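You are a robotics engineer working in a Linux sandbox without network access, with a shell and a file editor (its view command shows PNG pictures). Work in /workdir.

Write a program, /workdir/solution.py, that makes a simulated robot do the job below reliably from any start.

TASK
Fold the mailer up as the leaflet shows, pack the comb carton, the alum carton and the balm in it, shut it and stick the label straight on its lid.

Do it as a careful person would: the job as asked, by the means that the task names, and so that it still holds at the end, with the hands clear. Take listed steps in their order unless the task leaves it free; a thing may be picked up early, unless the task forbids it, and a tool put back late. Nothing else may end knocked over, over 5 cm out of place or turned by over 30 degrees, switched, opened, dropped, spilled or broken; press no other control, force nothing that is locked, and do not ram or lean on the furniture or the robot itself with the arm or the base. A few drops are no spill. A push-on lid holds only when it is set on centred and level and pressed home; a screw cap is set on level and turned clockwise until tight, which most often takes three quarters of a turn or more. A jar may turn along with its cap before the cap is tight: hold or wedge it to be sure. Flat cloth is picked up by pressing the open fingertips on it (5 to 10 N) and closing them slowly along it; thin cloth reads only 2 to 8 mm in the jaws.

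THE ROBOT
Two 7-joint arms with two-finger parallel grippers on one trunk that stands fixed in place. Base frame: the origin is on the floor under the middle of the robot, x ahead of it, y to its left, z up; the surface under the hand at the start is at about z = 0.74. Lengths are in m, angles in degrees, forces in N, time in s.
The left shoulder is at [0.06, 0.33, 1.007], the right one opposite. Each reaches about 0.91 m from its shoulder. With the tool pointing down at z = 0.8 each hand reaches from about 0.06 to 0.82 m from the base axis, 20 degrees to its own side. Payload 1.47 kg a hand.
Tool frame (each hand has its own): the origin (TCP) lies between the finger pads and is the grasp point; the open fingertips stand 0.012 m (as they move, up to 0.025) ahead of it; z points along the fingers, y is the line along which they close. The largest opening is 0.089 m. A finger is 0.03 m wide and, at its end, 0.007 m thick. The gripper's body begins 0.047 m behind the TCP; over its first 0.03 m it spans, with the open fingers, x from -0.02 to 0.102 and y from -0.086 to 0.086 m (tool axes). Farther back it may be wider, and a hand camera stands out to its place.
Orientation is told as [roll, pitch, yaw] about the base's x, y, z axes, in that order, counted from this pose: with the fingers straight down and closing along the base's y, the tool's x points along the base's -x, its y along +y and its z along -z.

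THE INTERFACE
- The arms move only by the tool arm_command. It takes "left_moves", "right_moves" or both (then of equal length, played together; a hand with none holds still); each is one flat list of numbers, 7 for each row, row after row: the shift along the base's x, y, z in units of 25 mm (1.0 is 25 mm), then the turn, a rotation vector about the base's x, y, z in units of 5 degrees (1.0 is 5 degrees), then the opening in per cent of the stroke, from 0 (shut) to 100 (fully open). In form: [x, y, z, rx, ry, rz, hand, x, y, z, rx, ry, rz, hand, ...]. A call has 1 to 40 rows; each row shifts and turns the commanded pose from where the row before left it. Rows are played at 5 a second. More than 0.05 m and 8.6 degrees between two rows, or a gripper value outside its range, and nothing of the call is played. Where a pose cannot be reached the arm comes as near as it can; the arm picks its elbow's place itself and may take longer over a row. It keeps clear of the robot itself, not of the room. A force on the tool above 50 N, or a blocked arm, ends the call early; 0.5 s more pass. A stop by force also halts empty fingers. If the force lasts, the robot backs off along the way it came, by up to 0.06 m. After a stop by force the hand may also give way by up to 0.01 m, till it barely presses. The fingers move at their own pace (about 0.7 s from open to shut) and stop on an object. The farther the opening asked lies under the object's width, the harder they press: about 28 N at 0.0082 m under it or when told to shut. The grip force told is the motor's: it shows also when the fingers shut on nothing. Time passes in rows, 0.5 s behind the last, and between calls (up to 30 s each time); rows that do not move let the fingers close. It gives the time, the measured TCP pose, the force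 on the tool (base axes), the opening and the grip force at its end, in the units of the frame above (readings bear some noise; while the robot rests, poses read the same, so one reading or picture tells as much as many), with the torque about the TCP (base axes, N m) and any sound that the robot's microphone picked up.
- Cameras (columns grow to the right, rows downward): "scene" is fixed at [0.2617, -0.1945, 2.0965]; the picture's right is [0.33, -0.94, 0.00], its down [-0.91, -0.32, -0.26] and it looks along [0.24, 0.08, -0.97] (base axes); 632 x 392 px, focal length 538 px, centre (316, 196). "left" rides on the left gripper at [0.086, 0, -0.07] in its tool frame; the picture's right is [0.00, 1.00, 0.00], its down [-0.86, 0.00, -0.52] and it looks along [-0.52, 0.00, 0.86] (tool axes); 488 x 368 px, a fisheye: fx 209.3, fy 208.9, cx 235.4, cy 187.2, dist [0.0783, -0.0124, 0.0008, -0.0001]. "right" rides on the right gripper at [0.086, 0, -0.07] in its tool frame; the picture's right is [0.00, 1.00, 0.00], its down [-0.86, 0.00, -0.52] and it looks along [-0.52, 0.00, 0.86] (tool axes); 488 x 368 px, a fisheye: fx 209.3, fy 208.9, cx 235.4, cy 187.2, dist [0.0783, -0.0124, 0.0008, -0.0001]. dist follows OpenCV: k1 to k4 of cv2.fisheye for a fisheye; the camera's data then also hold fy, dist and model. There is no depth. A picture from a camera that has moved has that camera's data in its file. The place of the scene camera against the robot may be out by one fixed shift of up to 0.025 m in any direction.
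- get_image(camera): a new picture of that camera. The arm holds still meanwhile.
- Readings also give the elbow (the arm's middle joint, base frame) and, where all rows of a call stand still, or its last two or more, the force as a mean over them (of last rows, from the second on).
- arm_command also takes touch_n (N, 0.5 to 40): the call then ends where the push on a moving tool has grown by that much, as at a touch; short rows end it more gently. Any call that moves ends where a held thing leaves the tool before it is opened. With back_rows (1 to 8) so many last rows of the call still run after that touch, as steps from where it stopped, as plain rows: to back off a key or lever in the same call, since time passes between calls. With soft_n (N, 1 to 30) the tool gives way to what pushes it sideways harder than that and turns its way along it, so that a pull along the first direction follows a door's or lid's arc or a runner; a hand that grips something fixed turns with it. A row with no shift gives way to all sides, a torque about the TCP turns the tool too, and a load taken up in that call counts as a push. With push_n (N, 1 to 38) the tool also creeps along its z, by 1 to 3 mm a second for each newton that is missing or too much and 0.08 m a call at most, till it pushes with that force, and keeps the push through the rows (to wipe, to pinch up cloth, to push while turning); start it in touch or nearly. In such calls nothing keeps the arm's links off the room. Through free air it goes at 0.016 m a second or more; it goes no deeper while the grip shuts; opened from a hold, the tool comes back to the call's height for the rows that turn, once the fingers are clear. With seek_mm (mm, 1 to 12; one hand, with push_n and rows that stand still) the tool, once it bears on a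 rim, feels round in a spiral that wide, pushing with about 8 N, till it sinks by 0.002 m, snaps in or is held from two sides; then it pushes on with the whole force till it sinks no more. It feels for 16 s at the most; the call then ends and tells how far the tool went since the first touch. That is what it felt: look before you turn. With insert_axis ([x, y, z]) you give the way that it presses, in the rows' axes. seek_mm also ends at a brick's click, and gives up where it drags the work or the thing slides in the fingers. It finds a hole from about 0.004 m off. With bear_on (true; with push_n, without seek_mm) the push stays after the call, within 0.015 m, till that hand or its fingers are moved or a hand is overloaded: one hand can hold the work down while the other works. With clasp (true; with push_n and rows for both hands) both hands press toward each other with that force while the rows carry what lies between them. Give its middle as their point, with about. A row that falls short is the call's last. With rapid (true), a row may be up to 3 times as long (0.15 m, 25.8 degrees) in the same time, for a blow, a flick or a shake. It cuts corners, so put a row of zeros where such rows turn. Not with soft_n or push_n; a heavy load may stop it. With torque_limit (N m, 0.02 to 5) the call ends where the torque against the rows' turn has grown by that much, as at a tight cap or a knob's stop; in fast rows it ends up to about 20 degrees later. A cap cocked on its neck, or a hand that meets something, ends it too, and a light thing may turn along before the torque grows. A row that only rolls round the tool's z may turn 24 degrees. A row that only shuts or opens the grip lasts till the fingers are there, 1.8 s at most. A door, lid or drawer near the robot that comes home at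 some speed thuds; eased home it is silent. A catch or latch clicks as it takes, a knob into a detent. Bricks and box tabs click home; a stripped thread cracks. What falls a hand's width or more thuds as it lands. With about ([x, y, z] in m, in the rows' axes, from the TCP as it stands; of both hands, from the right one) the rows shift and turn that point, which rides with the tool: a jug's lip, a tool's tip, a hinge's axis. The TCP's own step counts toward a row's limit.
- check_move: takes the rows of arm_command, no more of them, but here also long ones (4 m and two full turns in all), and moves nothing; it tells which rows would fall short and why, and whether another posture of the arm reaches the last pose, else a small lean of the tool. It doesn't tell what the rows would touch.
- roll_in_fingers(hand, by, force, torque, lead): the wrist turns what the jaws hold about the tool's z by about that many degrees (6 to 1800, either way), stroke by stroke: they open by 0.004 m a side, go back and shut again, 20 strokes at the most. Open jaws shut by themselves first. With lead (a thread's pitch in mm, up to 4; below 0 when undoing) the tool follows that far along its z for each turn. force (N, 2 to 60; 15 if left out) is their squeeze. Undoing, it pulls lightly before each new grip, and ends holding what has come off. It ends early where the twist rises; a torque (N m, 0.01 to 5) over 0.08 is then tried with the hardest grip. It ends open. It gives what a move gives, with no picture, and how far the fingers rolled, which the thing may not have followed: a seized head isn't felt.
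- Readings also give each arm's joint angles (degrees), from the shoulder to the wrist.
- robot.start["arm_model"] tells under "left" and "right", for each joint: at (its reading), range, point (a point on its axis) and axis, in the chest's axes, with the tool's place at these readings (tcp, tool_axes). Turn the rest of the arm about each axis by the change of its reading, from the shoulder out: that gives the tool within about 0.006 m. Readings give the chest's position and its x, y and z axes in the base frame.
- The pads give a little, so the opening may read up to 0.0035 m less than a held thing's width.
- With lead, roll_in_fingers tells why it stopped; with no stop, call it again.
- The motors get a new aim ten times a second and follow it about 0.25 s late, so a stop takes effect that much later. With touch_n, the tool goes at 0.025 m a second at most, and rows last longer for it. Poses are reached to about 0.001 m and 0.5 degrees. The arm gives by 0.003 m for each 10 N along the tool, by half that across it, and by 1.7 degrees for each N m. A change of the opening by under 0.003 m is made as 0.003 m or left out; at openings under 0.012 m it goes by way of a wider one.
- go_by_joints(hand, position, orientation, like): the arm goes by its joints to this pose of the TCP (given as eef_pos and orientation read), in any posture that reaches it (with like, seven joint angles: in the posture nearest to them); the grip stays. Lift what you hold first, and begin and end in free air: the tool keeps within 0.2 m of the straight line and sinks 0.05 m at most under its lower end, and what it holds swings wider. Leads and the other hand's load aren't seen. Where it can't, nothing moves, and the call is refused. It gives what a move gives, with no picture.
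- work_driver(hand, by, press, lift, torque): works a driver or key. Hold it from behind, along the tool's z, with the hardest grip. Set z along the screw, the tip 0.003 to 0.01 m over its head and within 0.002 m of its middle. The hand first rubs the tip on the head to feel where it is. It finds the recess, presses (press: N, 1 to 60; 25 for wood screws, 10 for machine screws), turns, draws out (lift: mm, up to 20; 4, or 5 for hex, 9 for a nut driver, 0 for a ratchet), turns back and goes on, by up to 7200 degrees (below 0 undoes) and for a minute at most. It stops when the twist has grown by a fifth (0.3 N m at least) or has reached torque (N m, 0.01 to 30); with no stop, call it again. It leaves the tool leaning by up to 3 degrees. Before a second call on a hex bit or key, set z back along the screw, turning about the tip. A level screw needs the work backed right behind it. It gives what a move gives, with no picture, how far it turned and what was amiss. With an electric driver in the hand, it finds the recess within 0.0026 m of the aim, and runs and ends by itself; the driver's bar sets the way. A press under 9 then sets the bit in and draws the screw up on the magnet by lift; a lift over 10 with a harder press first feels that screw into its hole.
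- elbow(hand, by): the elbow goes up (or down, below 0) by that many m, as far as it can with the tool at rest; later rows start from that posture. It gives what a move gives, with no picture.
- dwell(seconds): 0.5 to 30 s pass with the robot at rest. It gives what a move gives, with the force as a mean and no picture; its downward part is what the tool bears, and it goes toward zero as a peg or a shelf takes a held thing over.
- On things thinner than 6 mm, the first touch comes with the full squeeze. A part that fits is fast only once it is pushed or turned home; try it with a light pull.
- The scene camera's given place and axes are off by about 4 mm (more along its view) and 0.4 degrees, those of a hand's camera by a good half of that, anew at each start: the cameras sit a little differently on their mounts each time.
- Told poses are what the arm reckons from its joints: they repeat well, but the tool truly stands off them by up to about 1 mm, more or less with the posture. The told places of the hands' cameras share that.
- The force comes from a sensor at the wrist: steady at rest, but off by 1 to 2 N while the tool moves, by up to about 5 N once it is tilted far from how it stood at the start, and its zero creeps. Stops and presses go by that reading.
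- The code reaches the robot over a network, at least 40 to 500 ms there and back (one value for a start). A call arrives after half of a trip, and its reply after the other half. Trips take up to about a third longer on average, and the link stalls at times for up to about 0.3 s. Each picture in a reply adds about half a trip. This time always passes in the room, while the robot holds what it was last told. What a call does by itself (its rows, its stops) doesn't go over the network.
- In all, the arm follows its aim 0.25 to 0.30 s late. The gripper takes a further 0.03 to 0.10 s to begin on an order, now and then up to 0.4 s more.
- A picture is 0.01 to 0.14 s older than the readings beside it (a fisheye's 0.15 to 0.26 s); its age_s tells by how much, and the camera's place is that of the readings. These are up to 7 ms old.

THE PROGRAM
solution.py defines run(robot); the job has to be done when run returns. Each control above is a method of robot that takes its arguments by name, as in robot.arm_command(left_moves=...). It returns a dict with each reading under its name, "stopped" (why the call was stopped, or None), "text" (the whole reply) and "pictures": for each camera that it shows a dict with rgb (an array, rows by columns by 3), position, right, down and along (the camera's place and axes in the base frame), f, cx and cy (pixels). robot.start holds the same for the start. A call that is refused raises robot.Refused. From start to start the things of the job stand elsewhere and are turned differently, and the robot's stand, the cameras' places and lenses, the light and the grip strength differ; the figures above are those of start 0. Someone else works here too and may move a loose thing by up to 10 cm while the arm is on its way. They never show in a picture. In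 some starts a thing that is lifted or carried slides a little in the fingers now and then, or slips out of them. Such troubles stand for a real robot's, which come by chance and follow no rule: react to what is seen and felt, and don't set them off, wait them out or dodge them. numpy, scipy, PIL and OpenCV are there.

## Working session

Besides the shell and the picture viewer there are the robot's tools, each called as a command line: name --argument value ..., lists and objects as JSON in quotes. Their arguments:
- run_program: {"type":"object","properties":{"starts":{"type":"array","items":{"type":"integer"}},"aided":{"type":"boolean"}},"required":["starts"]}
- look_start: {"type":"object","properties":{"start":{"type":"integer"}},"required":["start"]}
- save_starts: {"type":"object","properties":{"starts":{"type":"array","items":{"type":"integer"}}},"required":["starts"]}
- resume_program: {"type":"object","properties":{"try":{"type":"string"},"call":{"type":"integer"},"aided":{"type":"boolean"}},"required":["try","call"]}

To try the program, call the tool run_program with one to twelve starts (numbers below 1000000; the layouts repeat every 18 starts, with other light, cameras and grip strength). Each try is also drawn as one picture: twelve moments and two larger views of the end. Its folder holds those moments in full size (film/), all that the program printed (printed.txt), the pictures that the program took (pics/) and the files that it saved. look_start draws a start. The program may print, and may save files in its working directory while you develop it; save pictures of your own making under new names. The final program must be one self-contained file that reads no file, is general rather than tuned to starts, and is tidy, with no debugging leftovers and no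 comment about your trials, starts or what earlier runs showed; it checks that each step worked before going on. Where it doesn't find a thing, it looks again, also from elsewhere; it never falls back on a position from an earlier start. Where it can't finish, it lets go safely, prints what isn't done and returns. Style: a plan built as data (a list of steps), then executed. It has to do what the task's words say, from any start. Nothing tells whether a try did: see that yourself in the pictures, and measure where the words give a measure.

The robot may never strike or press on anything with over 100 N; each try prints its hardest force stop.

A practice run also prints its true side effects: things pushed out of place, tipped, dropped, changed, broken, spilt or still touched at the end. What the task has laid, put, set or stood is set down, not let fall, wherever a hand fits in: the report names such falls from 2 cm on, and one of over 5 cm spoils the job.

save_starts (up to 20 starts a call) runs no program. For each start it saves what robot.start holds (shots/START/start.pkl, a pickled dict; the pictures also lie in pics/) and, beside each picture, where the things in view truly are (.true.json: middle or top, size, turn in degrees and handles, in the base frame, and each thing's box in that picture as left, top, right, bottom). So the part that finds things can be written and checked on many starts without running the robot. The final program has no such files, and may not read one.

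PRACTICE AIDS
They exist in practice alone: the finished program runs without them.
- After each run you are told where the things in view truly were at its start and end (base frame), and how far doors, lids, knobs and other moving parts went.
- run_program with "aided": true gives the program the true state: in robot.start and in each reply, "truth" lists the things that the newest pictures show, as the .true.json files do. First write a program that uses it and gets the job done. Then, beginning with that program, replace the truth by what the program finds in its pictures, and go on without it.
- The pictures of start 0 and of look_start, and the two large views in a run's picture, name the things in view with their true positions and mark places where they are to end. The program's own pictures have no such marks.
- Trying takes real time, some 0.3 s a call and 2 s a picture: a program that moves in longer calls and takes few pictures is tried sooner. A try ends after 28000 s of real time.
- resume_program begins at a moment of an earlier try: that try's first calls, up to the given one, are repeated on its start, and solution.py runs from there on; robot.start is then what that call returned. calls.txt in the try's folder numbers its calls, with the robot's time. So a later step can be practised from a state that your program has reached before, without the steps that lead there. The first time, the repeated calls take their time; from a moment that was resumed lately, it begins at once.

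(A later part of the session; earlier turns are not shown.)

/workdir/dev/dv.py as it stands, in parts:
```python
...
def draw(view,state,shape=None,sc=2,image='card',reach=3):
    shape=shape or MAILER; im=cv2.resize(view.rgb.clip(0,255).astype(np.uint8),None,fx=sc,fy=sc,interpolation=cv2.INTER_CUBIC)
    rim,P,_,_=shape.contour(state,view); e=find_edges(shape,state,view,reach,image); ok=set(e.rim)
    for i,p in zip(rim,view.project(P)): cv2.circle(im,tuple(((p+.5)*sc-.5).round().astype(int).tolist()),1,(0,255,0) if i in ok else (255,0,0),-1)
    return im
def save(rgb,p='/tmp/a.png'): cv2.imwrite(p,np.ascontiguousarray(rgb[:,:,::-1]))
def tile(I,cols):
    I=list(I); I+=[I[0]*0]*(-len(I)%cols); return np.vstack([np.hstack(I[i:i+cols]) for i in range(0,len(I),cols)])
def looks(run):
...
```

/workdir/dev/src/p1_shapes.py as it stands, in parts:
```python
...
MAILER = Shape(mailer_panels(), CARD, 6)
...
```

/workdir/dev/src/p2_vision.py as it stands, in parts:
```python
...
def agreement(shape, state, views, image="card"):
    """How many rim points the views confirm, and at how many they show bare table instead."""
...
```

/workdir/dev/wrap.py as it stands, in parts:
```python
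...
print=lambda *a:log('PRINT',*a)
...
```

```bash
cd /workdir/runs; grep -h -E "label grasp| held \[|PK over|stuck \[" 06[0-3]*/log.txt | cut -c1-100 | head -70
```

```text
  977 label grasp 20 0  [409,97,-96] err [0.4,1.5,0.3]
  990 held [-2.0,-1.0,0.0] 0.0  [411,97,-96] err [1.7,1.2,-0.0]
  1025 stuck [20.7,2.8,0.0] -0.9  [410,97,-95] err [0.7,1.2,0.6]
  772 label grasp 20 30  [478,3,-94] err [0.3,1.2,0.4] fw=87/89 bw=91/91 l=79/91 tf=98/88
  805 held [1.9,-4.0,0.0] 0.4  [480,2,-94] err [1.6,0.4,0.4] l=79/91 tf=98/88 rwt=72/86 riw=83/94
  687 label grasp 20 0  [420,91,-95] err [-0.2,-0.3,0.0] l=48/91 tf=50/88
  700 held [-0.0,-0.9,0.0] -2.5  [421,90,-95] err [0.5,-0.7,0.1] l=53/91 tf=50/88
  735 stuck [-1.7,7.3,0.0] 1.6  [412,90,-99] err [-0.4,0.5,-0.0] l=52/91 tf=50/88
  750 label grasp 20 0  [417,112,-95] err [0.3,1.1,0.5] l=92/86
  763 held [-0.3,-1.8,0.0] 1.8  [419,111,-95] err [1.8,0.5,0.2] l=92/84
  799 stuck [20.8,3.4,0.0] -0.5  [419,112,-95] err [0.5,0.8,0.3] l=92/86
  712 label grasp 20 30  [484,2,-97] err [1.2,-0.5,-0.4] l=92/91 tf=88/88
  736 held [-3.6,-1.7,0.0] 1.1  [485,1,-98] err [1.7,-1.4,-0.6]
  774 stuck [22.2,2.9,0.0] -5.8  [482,-3,-93] err [1.0,-1.1,0.6]
  819 label grasp 20 30  [487,10,-94] err [0.8,1.6,0.6]
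  834 held [15.4,5.1,0.0] -15.4  [490,9,-94] err [1.8,1.1,0.6]
   841 PK over lab[10,7,93] -17.0 tilt29 off [1,-1,-1] L[-1.3,-1.9,6.7]
  889 stuck [16.9,6.7,0.0] -16.1  [489,9,-95] err [0.3,1.6,0.2]
  926 stuck [16.8,7.1,0.0] -15.9  [489,8,-95] err [0.4,1.0,0.1]
  960 stuck [16.7,7.0,0.0] -15.9  [490,8,-95] err [1.2,0.8,0.1]
  763 label grasp 8 0  [424,81,-97] err [0.6,0.8,0.0]
  775 label grasp 8 0  [424,81,-97] err [0.6,0.7,-0.1]
  787 label grasp 8 0  [424,81,-97] err [0.6,0.8,0.0]
  748 label grasp 20 0  [482,11,-97] err [-0.3,-1.0,-0.0]
  761 held [0.2,1.0,0.0] 0.4  [483,11,-97] err [0.8,-0.9,0.0]
   768 PK over lab[16,0,93] -1.0 tilt30 off [-1,-1,0] L[0.2,-0.6,6.3]
  811 stuck [21.2,1.0,0.0] -0.2  [482,11,-97] err [-0.8,-0.3,0.0]
  734 label grasp 20 0  [466,-9,-98] err [0.9,-0.3,-0.4]
  747 held [-0.9,2.2,0.0] 0.7  [466,-8,-99] err [1.0,0.6,-0.7]
   754 PK over lab[15,-1,92] -1.0 tilt30 off [1,-1,1] L[-1.2,-1.6,7.5]
  799 stuck [20.9,-0.2,0.0] 0.3  [467,-10,-98] err [1.1,0.2,-0.5]
  825 label grasp 20 0  [407,35,-97] err [0.3,0.7,-0.4] low=39/89 lwt=55/86 liw=66/94
  838 held [-0.0,-0.3,0.0] -0.0  [408,34,-97] err [0.8,-0.1,-0.2] low=39/82 lwt=55/86 liw=66/94
   846 PK over lab[16,1,92] -1.0 tilt30 off [0,-1,0] L[-0.8,-1.8,8.0]
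  894 stuck [22.2,2.0,0.0] -0.1  [408,34,-97] err [0.0,0.4,-0.2] low=39/90 lwt=55/86 liw=66/94
  734 label grasp 20 0  [479,13,-98] err [-0.6,0.9,0.2]
  747 held [0.5,1.1,0.0] -0.2  [479,14,-98] err [-1.2,1.9,-0.1]
   754 PK over lab[13,-1,93] 0.0 tilt30 off [2,1,0] L[-0.9,-2.4,7.6]
  802 stuck [18.2,0.0,0.0] -0.3  [480,13,-98] err [-0.5,0.6,0.5]
  740 label grasp 20 0  [479,78,-93] err [0.5,-0.7,-0.3] l=92/82 rwt=72/86
  753 held [-1.5,0.2,0.0] 0.1  [480,78,-93] err [0.6,-0.9,-0.4] l=92/85 rlw=113/102 rwt=72/86
   763 PK over lab[17,0,92] -1.0 tilt30 off [-1,-1,0] L[-0.4,-0.8,6.8]
  816 stuck [22.9,1.4,0.0] -0.1  [480,78,-93] err [1.1,-0.7,-0.3] l=92/83 rlw=113/102 rwt=72/86
  736 label grasp 20 0  [458,6,-94] err [0.7,1.3,0.1] l=92/86
  749 held [-2.5,-2.1,0.0] 1.6  [458,5,-94] err [0.9,-0.3,0.0]
   756 PK over lab[16,1,93] -1.0 tilt30 off [0,-1,0] L[-1.3,-2.6,7.5]
  800 stuck [22.3,1.2,0.0] -0.3  [458,6,-94] err [1.4,0.6,0.1] l=92/86
```

```bash
cd /workdir/runs; for s in 19 21; do echo "## $s"; cut -c1-230 063_start$s/log.txt | tail -32; done
```

```text
## 19
  484 pinched 9.4 L[4,0,2] R[-4,-2,-3] [421,6,-90] err [-1.9,-0.3,-0.3] rfe=89/82 rbe=89/82 row=90/50 rwt=70/55 riw=110/50
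   heard click at 486
  498 look 169/0 [422,6,-90] err [-1.3,-1.8,-0.2] rwt=85/86 riw=94/94
  498 <13 roll_side @456 [422,6,-90] err [-1.3,-1.8,-0.2]
  513 look 94/8 [421,6,-90] err [-1.6,-1.7,0.1] l=1/58
  NEED 513 the back wall sprang back < <module>:74 run:1924 carry_out:1805 stand_back_wall:1412
     l [402,202,1013] [0,-15,-90] F [0,0,0] w 0.0 q [12,-25,0,135,16,68,96]
     r [401,-191,1014] [0,-15,90] F [0,0,0] w 0.0 q [13,-24,1,135,16,67,98]
     ['taken']
PRINT Trying to stand the back wall upright: the back wall sprang back.
  516 look 97/15 [421,6,-90] err [-1.6,-1.7,0.1] l=1/58
  521 look 96/16 [422,6,-90] err [-1.1,-1.6,-0.1] bw=90/69 l=1/58
  528 look 76/9 [422,6,-90] err [-1.2,-1.9,-0.3] bw=90/71 l=1/58
  543 look 115/2 [421,7,-90] err [-1.7,-1.4,-0.0] l=1/59
  NEED 543 the back wall sprang back < <module>:74 run:1924 carry_out:1805 stand_back_wall:1412
     l [402,202,1013] [0,-15,-90] F [0,0,0] w 0.0 q [12,-25,0,135,16,67,96]
     r [403,-191,1013] [0,-15,90] F [0,0,0] w 0.0 q [12,-24,1,134,16,67,97]
     ['taken']
PRINT Trying to stand the back wall upright: the back wall sprang back.
  546 look 101/5 [421,7,-90] err [-1.7,-1.3,-0.0] l=1/58
  551 look 111/8 [422,6,-90] err [-1.2,-1.6,-0.3] bw=91/74 l=1/57
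  561 look 93/2 [421,6,-90] err [-0.9,-1.9,-0.2] bw=91/74 l=1/58
  576 look 102/8 [421,6,-90] err [-1.0,-1.9,0.1] l=1/58
  NEED 576 the back wall sprang back < <module>:74 run:1924 carry_out:1805 stand_back_wall:1412
     l [401,202,1013] [0,-15,-90] F [0,0,0] w 0.0 q [12,-25,0,135,16,68,96]
     r [402,-190,1014] [0,-15,90] F [0,0,0] w 0.0 q [13,-24,1,135,16,67,98]
     ['taken']
PRINT Trying to stand the back wall upright: the back wall sprang back.
  579 look 99/8 [421,6,-90] err [-0.9,-2.0,0.1] l=1/58
  579 <14 stand_back_wall @498 [421,6,-90] err [-0.9,-2.0,0.1] l=1/58
FAILED 14 stand the back wall upright
wall 19:39 20:11 cpu 140
## 21
     l [403,276,1013] [0,-15,-90] F [0,0,0] w 0.0 q [-2,-26,1,135,16,72,84]
     r [251,-345,923] [41,0,-37] F [0,0,0] w 22.0 q [5,-115,-70,176,-40,90,-136]
     ["right hand out of reach, approached as far as the arm can: row 2 (row 2: the arm would meet the robot's body; short by 0.011 m and 0.0 degrees)"]
   refused 770 go_by_joints right it found no way there; nothing moved
   refused 771 go_by_joints right it found no way there; nothing moved
  found label [2,-1,0]
  775 label grasp 8 0  [424,81,-97] err [0.6,0.7,-0.1]
  NEED 776 a hand fell short of its pose < take_label:1665 go:730 move:662 play:680
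     l [403,276,1013] [0,-15,-90] F [0,0,0] w 0.0 q [-2,-26,1,135,16,72,84]
     r [268,-319,889] [40,0,-37] F [0,0,0] w 22.0 q [4,-116,-83,181,-54,87,-132]
     ['right hand out of reach, approached as far as the arm can: row 2 (row 2: joint 2, 4 at its end (1 is at the shoulder); short by 0.01 m and 6.0 degrees)']
PRINT Trying to lay the label on the lid: a hand fell short of its pose.
  NEED 777 a hand fell short of its pose < shift:733 go:730 move:662 play:680
     l [403,276,1013] [0,-15,-90] F [0,0,0] w 0.0 q [-2,-26,1,135,16,72,84]
     r [250,-343,924] [39,0,-37] F [0,0,0] w 22.0 q [6,-115,-67,176,-39,90,-134]
     ["right hand out of reach, approached as far as the arm can: row 2 (row 2: the arm would meet the robot's body; short by 0.014 m and 0.0 degrees)"]
   refused 782 go_by_joints right it found no way there; nothing moved
   refused 783 go_by_joints right it found no way there; nothing moved
  found label [2,0,0]
  787 label grasp 8 0  [424,81,-97] err [0.6,0.8,0.0]
  NEED 788 a hand fell short of its pose < take_label:1665 go:730 move:662 play:680
     l [403,276,1013] [0,-15,-90] F [0,0,0] w 0.0 q [-2,-26,1,135,16,72,84]
     r [267,-320,889] [39,0,-37] F [0,0,0] w 22.0 q [5,-116,-81,181,-53,87,-131]
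     ['right hand out of reach, approached as far as the arm can: row 2 (row 2: joint 2, 4 at its end (1 is at the shoulder); short by 0.01 m and 6.0 degrees)']
PRINT Trying to lay the label on the lid: a hand fell short of its pose.
  NEED 789 a hand fell short of its pose < shift:733 go:730 move:662 play:680
     l [403,276,1013] [0,-15,-90] F [0,0,0] w 0.0 q [-2,-26,1,135,16,72,84]
     r [251,-342,924] [39,0,-37] F [0,0,0] w 22.0 q [7,-115,-66,176,-39,89,-133]
     ["right hand out of reach, approached as far as the arm can: row 2 (row 2: the arm would meet the robot's body; short by 0.015 m and 0.0 degrees)"]
  794 <22 lay_label @758 [424,81,-97] err [0.6,0.8,-0.1]
FAILED 22 lay the label on the lid
wall 19:39 20:27 cpu 169
```

```bash
cd /workdir/dev; cat > s/t.py <<'E'
from dv import *
for l,V in looks('063_start19'):
    if l['n']==513:
        a=l['after']; print({k:round(v) for k,v in a.items()}); print(l['folds'])
        b={**a,'back':90,'lid':1}
        print(agreement(MAILER,a,V),agreement(MAILER,b,V))
        for bk in (80,85,90,95): print(bk,agreement(MAILER,{**b,'back':bk},V))
        save(tile([draw(v,s,sc=2)[100:600,100:900] for s in (a,b) for v in V],2))
E
./py s/t.py | cut -c1-600
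```

```text
{'x': 421, 'y': 6, 'yaw': -90, 'lid': 58, 'back': 70, 'front': 91, ('back ear', 1): 89, ('front ear', 1): 89, ('back ear', -1): 89, ('front ear', -1): 89, ('outer', -1): 89, ('top', -1): 86, ('inner', -1): 94, ('outer', 1): 90, ('top', 1): 86, ('inner', 1): 94}
{'back': 90, 'front': 90, ('back ear', 1): 89, ('front ear', 1): 89, ('back ear', -1): 89, ('front ear', -1): 89, ('outer', -1): 89.5, ('top', -1): 86, ('inner', -1): 94, ('outer', 1): 89.5, ('top', 1): 86, ('inner', 1): 94}
(94, np.int64(8)) (183, np.int64(0))
80 (81, np.int64(87))
85 (86, np.int64(87))
90 (183, np.int64(0))
95 (81, np.int64(2))
```

View /tmp/a.png

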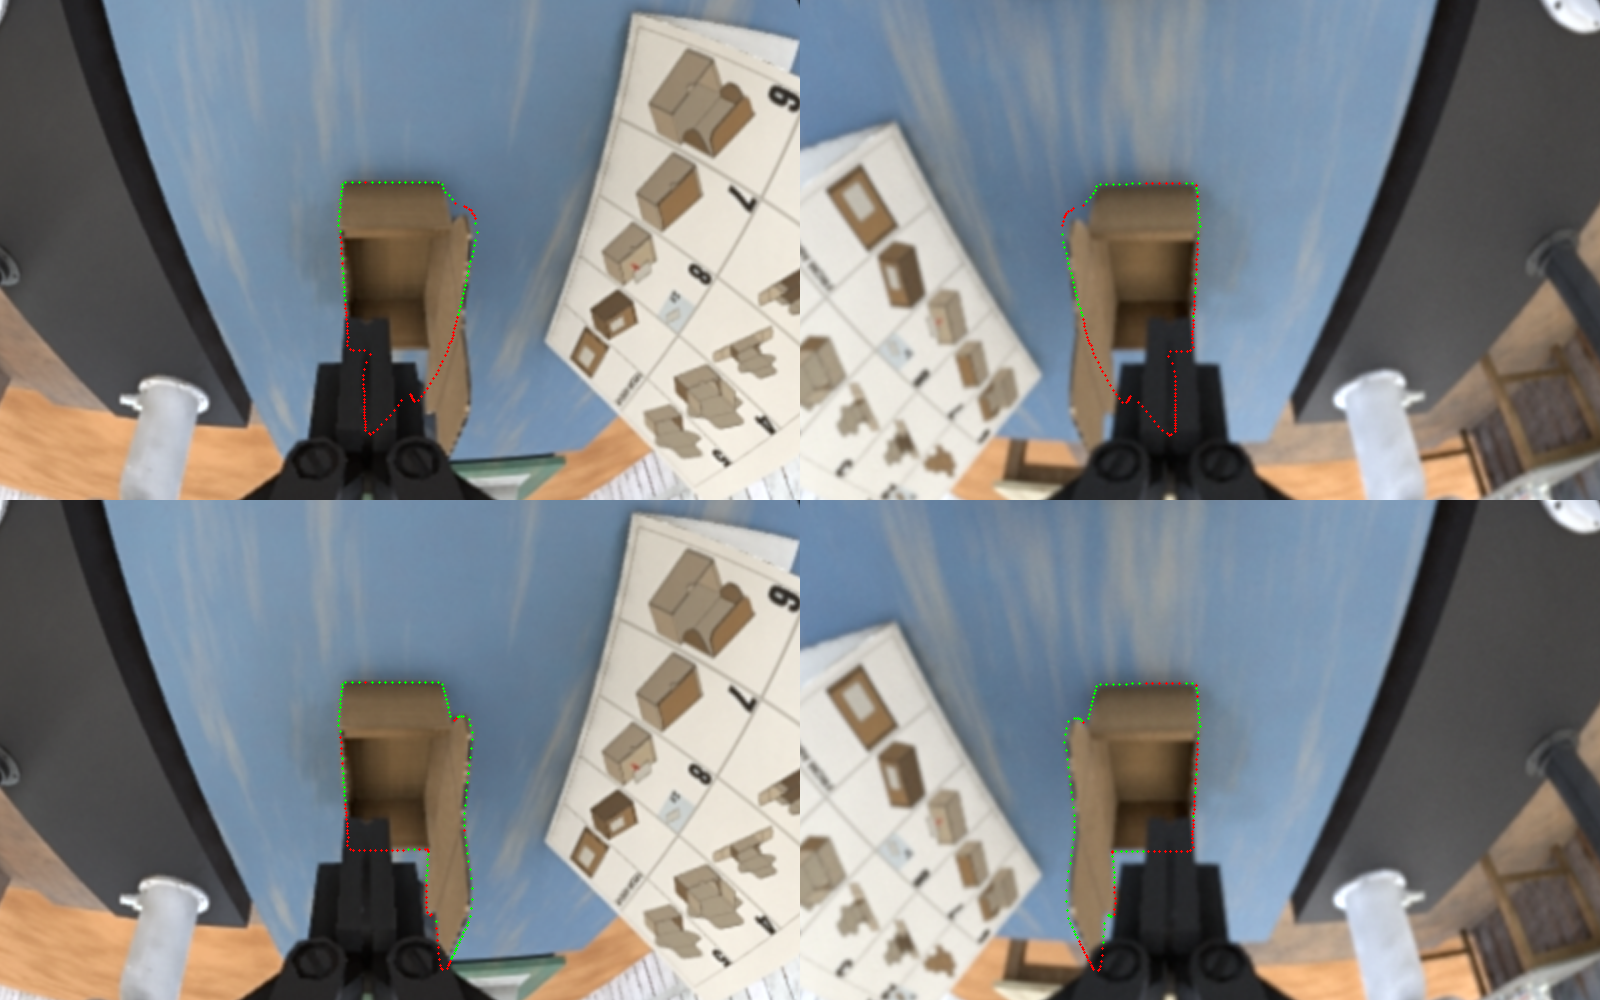

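```bash
cd /workdir/runs; for s in 23; do echo "## $s"; cut -c1-230 063_start$s/log.txt | sed -n '/<11 fold_front_ear/,$p' | grep -v "^     l \[" | head -90; done
```

```text
## 23
  467 <11 fold_front_ear @437 [500,106,-92] err [0.8,1.1,-0.2]
   stop 474 stopped in row 3 (right hand): the held thing left the tool; the commanded pose is now the
  482 pinched 3.2 L[3,0,-6] R[-2,1,4] [500,106,-92] err [0.8,2.1,-0.2] lfe=90/82 low=1/50 lwt=1/55 liw=1/50
   494 PK no click bw=61 lwt=1 rwt=-0 off [4,-1,0] L[-0.7,0.5,-2.1] R[0.8,0.3,3.1]
  497 pinched 3.2 L[3,0,-7] R[-3,0,5] [500,106,-92] err [1.8,1.1,-0.2] low=1/50 lwt=1/55 liw=1/50
  NEED 504 the fingers found nothing to press on < carry_out:1805 roll_side:1383 seat_tab:1363 bear:760
     r [453,51,793] [0,-15,88] F [1,0,7] w 2.9 q [38,24,4,120,21,27,116]
     []
PRINT Trying to roll and lock the left side: the fingers found nothing to press on.
  516 look 283/5 [499,99,-92] err [0.5,-0.5,-0.6] lfe=78/82 liw=1/51
  521 look 217/10 [500,100,-92] err [0.5,0.0,-0.6] fw=72/72
  530 look 158/3 [501,98,-92] err [0.9,-0.0,0.2] fw=90/89
  541 pinched 9.6 L[-2,2,-5] R[1,-1,4] [501,98,-92] err [1.9,-1.0,-0.8] lfe=89/82 lbe=89/82 low=90/50 lwt=71/55 liw=109/50
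   heard click at 545
  557 look 169/0 [501,98,-92] err [1.1,-0.1,-0.7] lwt=91/86 liw=88/94
  557 <12 roll_side @467 [501,98,-92] err [1.1,-0.1,-0.7]
  567 look 228/0 [502,97,-92] err [2.1,-0.7,-1.0]
  585 pinched 9.6 L[1,0,5] [502,97,-93] err [1.2,0.7,-0.8] rfe=89/82 rbe=89/82 row=90/50 rwt=70/55 riw=110/50
   heard click at 589
  600 look 161/0 [502,97,-93] err [1.4,-0.4,-0.7] rwt=86/86 riw=93/94
  600 <13 roll_side @557 [502,97,-93] err [1.4,-0.4,-0.7]
  615 <14 stand_back_wall @600 [501,97,-93] err [1.2,-1.3,-0.7]
  621 look 142/11 [501,97,-93] err [1.1,-0.9,-0.8] bw=90/89
  646 look 52/14 [502,98,-93] err [0.5,-0.1,-0.6]
PRINT Trying to pack the comb carton: the mailer does not look as expected.
  665 inbox comb carton 0.0  [503,97,-92] err [0.6,-0.6,-0.5]
  695 look 53/4 [504,99,-92] err [0.5,0.2,-0.3]
  702 inbox comb carton 0.72 R[1,1,13] [504,99,-92] err [-7.5,-1.8,4.7] l=-1/3
  702 <15 pack @615 [504,99,-92] err [-7.5,-1.8,4.7] l=-1/3
  730 inbox alum carton 0.73  [512,100,-97] err [1.4,-1.1,-0.2]
  730 <16 pack @702 [512,100,-97] err [1.4,-1.1,-0.2]
  752 inbox balm 0.91  [512,100,-97] err [1.3,-1.2,-0.3]
  752 <17 pack @730 [512,100,-97] err [1.3,-1.2,-0.3]
  781 look 152/10 [513,101,-98] err [0.9,-0.6,-0.6] tf=63/62
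  781 <18 crease_flap @752 [513,101,-98] err [0.9,-0.6,-0.6] l=2/0
  808 wing 6.8 L[-3,-1,1] R[3,-1,20] [514,102,-98] err [0.6,0.4,-0.6] l=-1/3 llw=172/0
  810 <19 crease_wing @781 [514,102,-98] err [0.6,0.4,-0.6] llw=102/102
   stop 811 stopped in row 1 (right hand): the held thing left the tool; the commanded pose is now the
  822 look 177/0 [515,103,-97] err [3.0,0.6,-0.3] l=-1/3
  831 look 158/3 [516,103,-98] err [2.7,0.6,-0.6] l=-1/3
  836 look 137/5 [516,102,-96] err [2.6,-0.2,0.9] l=-1/3
  839 wing 7.2 L[-2,-3,22] R[2,-2,0] [516,102,-96] err [1.6,-0.2,0.9] rlw=172/0
  841 <20 crease_wing @810 [516,102,-96] err [1.6,-0.2,0.9] l=-1/3 rlw=95/102
   stop 845 stopped in row 1 (left hand): the held thing left the tool; the commanded pose is now the 
  862 look 139/1 [515,100,-98] err [1.7,-0.7,-0.7]
   refused 862 go_by_joints right it found no way there; nothing moved
   refused 863 go_by_joints right it found no way there; nothing moved
  NEED 864 a hand fell short of its pose < fly:796 go:730 move:662 play:680
     r [550,82,995] [12,0,82] F [0,0,-1] w 47.6 q [32,54,14,31,-2,104,139]
     ['right hand out of reach, approached as far as the arm can: row 3 (row 3: the arm is stretched; short by 0.002 m and 6.0 degrees)']
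PRINT Trying to shut the lid: a hand fell short of its pose.
  888 look 132/0 [515,100,-98] err [1.7,-0.5,-0.7]
   refused 888 go_by_joints right it found no way there; nothing moved
   refused 889 go_by_joints right it found no way there; nothing moved
  NEED 890 a hand fell short of its pose < fly:796 go:730 move:662 play:680
     r [552,84,996] [12,0,82] F [0,0,0] w 48.4 q [34,57,9,25,2,106,138]
     ['right hand out of reach, approached as far as the arm can: row 3 (row 3: the arm is stretched; short by 0.001 m and 6.0 degrees)']
PRINT Trying to shut the lid: a hand fell short of its pose.
  901 look 193/2 [515,100,-98] err [1.7,-0.9,-0.8]
  906 look 150/2 [515,101,-98] err [1.8,-0.5,-0.6]
  914 look 139/2 [515,100,-98] err [2.0,-0.7,-0.6]
   refused 914 go_by_joints right it found no way there; nothing moved
   refused 915 go_by_joints right it found no way there; nothing moved
  NEED 916 a hand fell short of its pose < fly:796 go:730 move:662 play:680
     r [553,84,996] [11,0,82] F [0,-1,0] w 48.4 q [35,57,8,25,2,106,138]
     ['right hand out of reach, approached as far as the arm can: row 3 (row 3: the arm is stretched; short by 0.001 m and 6.0 degrees)']
PRINT Trying to shut the lid: a hand fell short of its pose.
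  927 <21 shut_lid @841 [515,100,-98] err [0.8,-1.0,-0.8]
FAILED 21 shut the lid
wall 19:39 20:35 cpu 189
```

```bash
cd /workdir/dev; cat src/p6_prepare.py
```

```text
# ---------------------------------------------------------------- getting ready

class Station(NamedTuple):
    """What a stage of the work asks of the mailer's place, in the mailer's frame."""
    best_x: float
    room: list       # the outline that tall things must stay out of
    footing: list    # spots that need the table under them


FLOOR_CORNERS = [(u, v) for u in (-83, 83) for v in (-40, 40)]
FOR_BACK_WALL = Station(440, [(-225, -48), (-120, -112), (120, -112), (225, -48), (225, 48),
                              (135, 110), (200, 170), (200, 285), (-70, 285), (-225, 48)],
                        FLOOR_CORNERS)
FOR_FRONT_WALL = Station(480, [(-225, -48), (-120, -112), (0, -190), (130, -190), (225, -48),
                               (225, 48), (130, 150), (-130, 150), (-225, 48)],
                         FLOOR_CORNERS + [(32, -128)])
FOR_THE_REST = Station(465, [(-225, -48), (-170, -110), (170, -110), (250, -70), (250, 95),
                             (130, 200), (-130, 170), (-225, 48)], FLOOR_CORNERS)
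STATIONS = (FOR_BACK_WALL, FOR_FRONT_WALL, FOR_THE_REST)
STEER_U = 186.0          # where the jaws straddle a flat inner wall to steer the mailer
STEER_OPENING = 79.0     # the jaws just touch that wall, which is not to be squeezed


def at_places(places, spots):
    """Where spots of the mailer's frame lie for each (x, y, yaw) of the mailer."""
    x, y, yaw = np.moveaxis(np.asarray(places, float)[..., None], -2, 0)
    u, v = np.asarray(spots, float).T[:2]
    return np.stack([x + cos(yaw) * u - sin(yaw) * v, y + sin(yaw) * u + cos(yaw) * v], -1)


def drawback(room, station, places, margin):
    """How ill the places suit a station."""
    outline = np.linspace(station.room, np.roll(station.room, 1, 0), 12).reshape(-1, 2)
    cramped = margin - room.grid.at(room.clear, at_places(places, outline)).min(-1)
    overhang = margin - room.grid.at(room.inside, at_places(places, station.footing)).min(-1)
    x, y, yaw = np.transpose(places)
    return (10 * (cramped.clip(0) + overhang.clip(0) + (abs(wrap(yaw - SQUARE)) - 2).clip(0))
            + np.hypot(x - station.best_x, 0.6 * y))


def best_place(room, station):
    places = np.array([(x, y, SQUARE) for x in range(280, 600, 5) for y in range(-60, 220, 5)])
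    return places[drawback(room, station, places, 14).argmin()]


def routes_between(start, goal):
    """Series of places that lead from one to the other by way of various detours."""
    routes, turn = [], wrap(goal[2] - start[2])
    for turn in [turn, turn - 360 * np.sign(turn)][:1 + (abs(turn) > 140)]:
        end = np.array([*goal[:2], start[2] + turn])
        for shift in 20 * (np.indices((11, 11)).reshape(2, -1).T - 5):
            via = (start + end)[:2] / 2 + shift
            for parts in ((0.5, 0.5), (0, 1)):
                stops = [start, *([*via, start[2] + part * turn] for part in parts), end]
                routes.append(np.vstack([np.linspace(*leg, 8) for leg in zip(stops, stops[1:])]))
    return np.array(routes)


def plan_steering(job, goal):
    """The side to steer by, where that hand's camera points (along u), and the route."""
    room, routes, plans = job.room, routes_between(job.place, goal), []
    steps = np.diff(routes, axis=1)
    rightward = steps[..., 0] * cos(routes[:, 1:, 2]) + steps[..., 1] * sin(routes[:, 1:, 2])

    def lack(margin, distances, spots):
        return (margin - room.grid.at(distances, at_places(routes, spots)).min(-1)).clip(0).sum(-1)

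    rim = job.box.local(MAILER.points(job.mailer))[::12]
    common = (np.linalg.norm(steps, axis=2).sum(1)
              + 10 * (lack(18, room.clear, rim) + lack(70, room.inside, [(0, 0)])))
    for s, hand in job.hands.items():
        arms = at_places(routes, [(s * STEER_U, 0)])[:, :, 0] - hand.arm.shoulder[:2]
        stretch = (abs(np.linalg.norm(arms, axis=2) - 470) - 200).clip(0).sum(1)
        for camera in SIDES:
            twist = abs(wrap(routes[..., 2] + 90 * (1 - camera) - bearing(arms.T).T))
            body = [(s * STEER_U + camera * x, y) for x, y in ((0, 86), (0, -86), (-25, 0), (105, 0))]
            cost = (common + 3 * (s * rightward).clip(0).sum(1) + 20 * (camera != s)
                    + 20 * (stretch + (twist - 150).clip(0).sum(1) + lack(15, room.clear, body))
                    + 20 * lack(15, room.inside, [(s * STEER_U, v) for v in (-45, 45)]))
            plans.append((cost.min(), s, camera, routes[cost.argmin()]))
    return min(plans, key=lambda plan: plan[0])[1:]


def survey(job):
    """Find everything, and calibrate the hand cameras on the flat mailer."""
    for s, hand in job.hands.items():
        hand.swing_to(Pose(np.array([460, -290 * s, TABLE + 290]), tool(Z, X), 0))
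        hand.grip(0)
    wide = job.photograph()
    job.mailer = search(MAILER, dict(x=440, y=40, yaw=SQUARE), wide, 280, 180, 14)
    close = []
    for s, hand in job.hands.items():
        middle = np.array([np.clip(job.mailer["x"], 420, 500), job.mailer["y"], TABLE])
        for twist, out in ((85, 20), (0, 60), (-110, 70)):
            toward = heading(s * twist)
            job.fly(s, tips_at(middle + (0, -s * out, 200), leaning(8, toward, toward)))
            close += job.photograph(s)
        job.stand_off(s)
    close += job.photograph()
    job.mailer, _ = fit(MAILER, job.mailer, close, dict(x=20, y=20, yaw=10))
    job.mailer, _ = fit(MAILER, job.mailer, close, dict(x=20, y=20, yaw=10),
                        list(job.cameras.values()), reaches=(6, 4, 3, 2, 2))
    for view in close:
        confirmed, denied = agreement(MAILER, job.mailer, [view])
        need(confirmed > 10 * denied, "the mailer was not seen lying flat and still")
    job.feeder = find_feeder(wide[1:], 460, -330, 240) or seek_feeder(job)
    job.room = Room(wide + close, job.mailer, job.feeder)
    for good in GOODS:
        job.goods[good] = find_good(good, wide + close, job.room) or seek(job, good)


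def seek_feeder(job):
    """Look for the label from several places above the table."""
    for x, y, twist in ((420, -300, -60), (560, -330, 0), (360, -330, 100), (450, -150, 90)):
        job.fly(RIGHT, tips_at((x, y, TABLE + 260), tool(Z, heading(twist))))
        frame = find_feeder(job.photograph(RIGHT), x, y, 240)
        if frame:
            return frame
    raise Trouble("the label is nowhere to be seen")


def steer(job, s, camera, route):
    """Slide the mailer along the route, the jaws of hand s loosely astride its flat side."""
    hand, start = job.hands[s], job.box

    def astride(z, w):
        return job.box(tips_at((s * STEER_U, 0, z), tool(Z, camera * X), w))

    across = (s * (at_places(route, [(s * STEER_U, 0)])[:, 0, 1] - job.mailer["y"])).max()
    job.stand_off(-s, away=max(190, 270 + across))
    job.fly(s, astride(70, FULL_OPENING))
    job.look()
    need(np.linalg.norm(job.box.origin - start.origin) < 15, "the mailer has been moved")
    hand.go(astride(10, FULL_OPENING), astride(1, FULL_OPENING))
    hand.holds = "astride"
    hand.bear(3)
    sink = fingers_ahead(STEER_OPENING) - fingers_ahead(FULL_OPENING)
    hand.go(*[hand.aim.plus(sink * Z).opened(STEER_OPENING)] * 3)
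    hand.bear(4)
    for places in (route, route[-1:], route[-1:]):
        grasp = job.box.relative(hand.aim)
        hand.go(*(Frame(*place)(grasp) for place in places), step=14, turn=3.5, touch_n=14)
        blocked, yaw = job.rig.reply["stopped"], bearing((hand.aim.R @ grasp.R.T)[:, 0])
        job.mailer.update(zip("xy", hand.aim.p - rot(Z, yaw) @ grasp.p), yaw=yaw)
        job.look()
        tr('steered', _r(job.box.local(hand.tips()), 1))
        miss = job.place - route[-1]
        if blocked or np.linalg.norm(miss[:2]) < 5 and abs(wrap(miss[2])) < 1.5:
            break
    job.let_go(s)


def bring_to(job, station):
    """Make sure that the mailer lies where the next stage has room."""
    goal = best_place(job.room, station)
    for tolerance in (12, 20, 30, 40, 50):
        if drawback(job.room, station, job.place, 8) < drawback(job.room, station, goal, 8) + tolerance:
            return clear_the_way(job, [job.place])
        s, camera, route = plan_steering(job, goal)
        clear_the_way(job, route)
        steer(job, s, camera, route)
        job.look()
    raise Trouble("the mailer does not follow the fingers")


def clear_the_way(job, route):
    """Set aside the goods that lie where the mailer and the fingers will pass."""
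    room = job.room
    aside = room.grid.distance_from([
        *at_places(route, job.box.local(MAILER.points(job.mailer))[::6]),
        *(at_places(best_place(room, station), station.room) for station in STATIONS)])
    job.sight_goods()
    for good in GOODS:
        if room.grid.at(aside, good.top(job.goods[good])).min() < 5:
            set_aside(job, good, aside)
```

```bash
cd /workdir/runs; for s in 26 30; do echo "## $s"; cut -c1-200 063_start$s/log.txt | sed -n '/<11 fold_front_ear/,/<14 stand/p' | grep -v "^     [lr] \[" | head -40; done; for s in 29; do echo "## $s"; cut -c1-200 063_start$s/log.txt | sed -n '/<17 pack/,$p' | head -30; done;  echo "## 34"; cut -c1-200 063_start34/log.txt | sed -n '/<18 crease/,$p' | grep -v "^     [lr] \[" | head -30
```

```text
## 26
  396 <11 fold_front_ear @367 [395,28,-89] err [0.1,0.8,-0.4] rfe=84/70
  410 pinched 9.2 R[-2,0,3] [395,28,-89] err [-0.9,-1.2,-0.4] lfe=89/82 lbe=89/82 low=90/50 lwt=70/55 liw=110/50 rfe=84/70
   420 PK no click lwt=70 liw=108 rwt=1 off [0,1,0]
  423 pinched 9.2 L[0,1,-4] R[-1,-1,4] [395,28,-89] err [-0.9,-1.2,-0.4] low=90/50 lwt=69/55 liw=111/50 rfe=84/70
   434 PK no click lwt=70 liw=109 rwt=1 off [1,1,0]
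  437 pinched 9.2 L[0,1,-3] R[-1,-1,4] [395,28,-89] err [-0.9,-1.2,-0.4] low=90/50 lwt=68/55 liw=112/50 rfe=84/70
   449 PK no click lwt=70 liw=105 rwt=1 off [1,1,0]
  457 look 149/0 [395,27,-89] err [-1.0,0.2,-0.2] liw=65/94 rfe=84/70
  NEED 457 the side wall did not lock < <module>:74 run:1924 carry_out:1805 roll_side:1392
     ['taken']
PRINT Trying to roll and lock the left side: the side wall did not lock.
  465 look 304/0 [395,27,-89] err [-0.6,-0.2,-0.2] lfe=81/89 lbe=76/90 low=51/51 lwt=51/86 liw=65/94 rfe=84/71
  470 look 201/1 [396,27,-89] err [0.4,0.2,-0.1] fw=72/73 liw=65/94 rfe=84/71
  479 look 151/0 [396,26,-89] err [-0.6,-0.5,0.1] fw=90/91 liw=65/94 rfe=84/70
  486 pinched 9.2 L[-1,0,-5] R[1,0,5] [396,26,-89] err [-0.6,-1.5,0.1] lfe=89/89 lbe=89/89 low=90/49 lwt=69/55 liw=111/50 rfe=84/70
   495 PK no click lwt=70 liw=109 rwt=1 off [0,1,0] R[0.9,-1.1,5.0]
  498 pinched 9.2 L[-1,1,-6] R[1,-1,6] [396,26,-89] err [-0.6,-1.5,0.1] low=90/49 lwt=69/55 liw=111/50 rfe=84/70
   509 PK no click lwt=70 liw=109 rwt=1 off [0,0,0] R[1.5,-0.1,4.5]
  512 pinched 9.2 L[-1,0,-6] R[1,-1,6] [396,26,-89] err [-0.6,-1.5,0.1] low=90/49 lwt=70/55 liw=111/50 rfe=84/70
   524 PK no click lwt=70 liw=108 rwt=1 off [0,1,0] R[0.0,0.2,2.9]
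  532 look 147/0 [396,26,-89] err [-0.7,-0.2,0.0] lwt=70/86 liw=108/94 rfe=84/70
  532 <12 roll_side @396 [396,26,-89] err [-0.7,-0.2,0.0] lwt=70/86 liw=108/94 rfe=84/70
  542 look 241/0 [397,26,-89] err [0.2,-0.2,-0.5] lwt=70/86 liw=108/94 rfe=84/70
  549 look 187/0 [398,26,-90] err [-0.4,-0.4,-0.8] lwt=70/86 liw=108/94 rfe=84/70
   stop 557 stopped in row 10 (right hand): the held thing left the tool; the commanded pose is now th
  561 pinched 9.2 L[0,-1,4] R[0,1,-5] [398,26,-90] err [-0.4,1.6,0.2] low=88/91 lwt=64/86 liw=88/94 rfe=89/70 rbe=89/82 row=90/50 rwt=71/55 riw=109/50
   heard click at 565
  575 look 180/0 [398,25,-90] err [0.5,-0.8,-0.8] lwt=65/86 rwt=87/86 riw=92/94
  575 <13 roll_side @532 [398,25,-90] err [0.5,-0.8,-0.8] lwt=65/86
  590 look 144/0 [404,36,-95] err [0.3,0.1,0.3] low=51/90 lwt=52/86 liw=64/94
  590 <14 stand_back_wall @575 [404,36,-95] err [0.3,0.1,0.3] lfe=86/89 lbe=85/89 low=51/90 lwt=52/86 liw=64/94
## 30
  388 <11 fold_front_ear @359 [473,77,-90] err [0.7,0.2,0.9]
  402 pinched 9.2 L[2,0,-2] R[-1,0,4] [473,77,-90] err [1.7,-0.8,-0.1] lfe=89/82 lbe=89/82 low=90/50 lwt=70/55 liw=110/50
   heard click at 407
  417 look 153/0 [472,77,-90] err [1.2,0.0,1.1] lwt=87/86 liw=93/94
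  417 <12 roll_side @388 [472,77,-90] err [1.2,0.0,1.1]
  445 pinched 9.2 L[1,-1,6] R[-1,0,-3] [474,77,-90] err [1.1,1.7,0.6] rfe=89/82 rbe=89/82 row=90/50 rwt=70/55 riw=110/50
   456 PK no click bw=59 lwt=87 liw=93 rwt=70 riw=108 off [0,-1,-1] L[0.3,-0.8,5.6]
  459 pinched 9.2 L[1,-1,5] R[-2,0,-5] [474,77,-90] err [1.1,1.7,0.6] row=90/50 rwt=69/55 riw=111/50
   470 PK no click bw=59 lwt=87 liw=93 rwt=70 riw=108 off [0,-1,-1] L[0.3,-0.9,5.1]
  473 pinched 9.2 L[1,0,5] R[-2,0,-5] [474,77,-90] err [1.1,1.7,0.6] row=90/50 rwt=69/55 riw=111/50
   486 PK no click bw=59 lwt=87 liw=93 rwt=70 riw=107 off [0,-2,-1] L[1.9,-0.2,3.7]
  494 look 128/0 [474,76,-91] err [1.2,-0.6,0.3] rwt=70/86 riw=107/94
  494 <13 roll_side @417 [474,76,-91] err [1.2,-0.6,0.3] rwt=70/86 riw=107/94
  509 look 154/0 [473,77,-91] err [0.8,-0.4,-0.5] rwt=70/86 riw=106/94
  509 <14 stand_back_wall @494 [473,77,-91] err [0.8,-0.4,-0.5] rwt=70/86 riw=106/94
## 29
  573 <17 pack @551 [478,55,-98] err [-1.4,-0.6,-0.5]
  602 look 150/0 [480,57,-97] err [-0.5,0.4,0.6] tf=63/-3
  NEED 602 the flap sprang back < <module>:74 run:1924 carry_out:1805 crease_flap:1563
     l [505,269,990] [1,-30,-98] F [0,0,0] w 0.0 q [-4,-1,-2,117,30,74,65]
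     r [447,-37,829] [0,-19,83] F [-2,-1,16] w 16.1 q [30,9,4,135,32,26,104]
     ['taken']
PRINT Trying to crease the tuck flap: the flap sprang back.
  NEED 632 the fingers missed the flap < <module>:74 run:1924 carry_out:1805 crease_flap:1557
     l [531,130,930] [162,-90,101] F [2,1,-1] w 0.0 q [-12,32,7,113,77,95,35]
     r [447,-37,829] [-1,-19,83] F [-1,0,15] w 16.1 q [28,9,6,135,31,25,105]
     []
PRINT Trying to crease the tuck flap: the fingers missed the flap.
  NEED 664 the fingers missed the flap < <module>:74 run:1924 carry_out:1805 crease_flap:1557
     l [532,130,930] [-64,-90,-34] F [2,1,-1] w 0.0 q [-12,32,7,112,77,95,35]
     r [450,-37,829] [-1,-19,84] F [-3,-1,16] w 16.3 q [26,10,8,134,30,26,105]
     []
PRINT Trying to crease the tuck flap: the fingers missed the flap.
  677 <18 crease_flap @573 [480,57,-97] err [-0.8,-0.7,0.0]
FAILED 18 crease the tuck flap
wall 19:40 20:16 cpu 144
## 34
  621 <18 crease_flap @592 [475,123,-95] err [0.1,2.4,0.8]
  648 wing 6.5 L[-4,-1,1] R[4,-1,20] [476,123,-96] err [0.5,1.5,0.0] llw=172/0
  650 <19 crease_wing @621 [476,123,-96] err [0.5,1.5,0.0] llw=102/102
   stop 651 stopped in row 1 (right hand): the held thing left the tool; the commanded pose is now the
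  670 look 140/0 [476,123,-96] err [-0.2,2.5,0.2]
  675 look 122/1 [476,123,-96] err [0.2,2.3,0.2]
  678 wing 7.2 L[-2,-2,20] R[3,0,1] [476,123,-96] err [-0.8,2.3,0.2] rlw=172/0
  680 <20 crease_wing @650 [476,123,-96] err [-0.8,2.3,0.2] rlw=94/102
   stop 684 stopped in row 1 (left hand): the held thing left the tool; the commanded pose is now the 
   refused 700 go_by_joints right it found no way there; nothing moved
   refused 701 go_by_joints right it found no way there; nothing moved
   708 PK bent bw=88 l=5 tf=115 llw=102 rlw=94 off [1,0,0] L[-0.1,-1.9,14.9] R[1.8,-3.4,7.6]
   710 PK 42 bw=90 l=39 tf=115 llw=102 rlw=94 off [1,1,0] L[-0.3,-1.5,14.6] R[1.4,-2.1,7.0]
   712 PK 59 bw=90 l=55 tf=115 llw=102 rlw=94 off [1,1,0] L[-0.4,-1.1,14.5] R[0.5,-2.5,6.0]
   stop 730 stopped (right hand): the held thing left the tool; the commanded pose is now the measured
  NEED 730 stopped (right hand): the held thing left the tool; the commanded pose is now the measured one < stand_off:890 fly:882 fly:790 swing_to:782
     []
  736 look 132/0 [463,112,-95] err [-0.2,3.4,0.2] l=36/78 tf=64/94
  NEED 736 the lid sprang open < <module>:74 run:1924 carry_out:1805 shut_lid:1629
     ['taken']
PRINT Trying to shut the lid: the lid sprang open.
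  743 look 176/0 [463,112,-95] err [-0.5,2.7,0.4]
  762 look 131/0 [463,112,-95] err [-0.1,2.8,0.1]
   764 PK bent bw=90 l=36 tf=64 llw=101 rlw=94 off [3,0,0] L[0.2,-0.9,15.3]
   766 PK 42 bw=91 l=68 tf=64 llw=101 rlw=94 off [3,0,0] L[-0.8,-1.4,15.5] R[1.3,1.0,1.8]
   768 PK 59 bw=91 l=82 tf=63 llw=101 rlw=94 off [3,0,0] L[-0.7,-1.0,14.9] R[0.2,0.7,1.6]
  786 look 199/0 [468,112,-93] err [-0.9,2.2,-0.2] l=51/48 tf=50/54
  NEED 786 the lid sprang open < <module>:74 run:1924 carry_out:1805 shut_lid:1629
     ['taken']
PRINT Trying to shut the lid: the lid sprang open.
```

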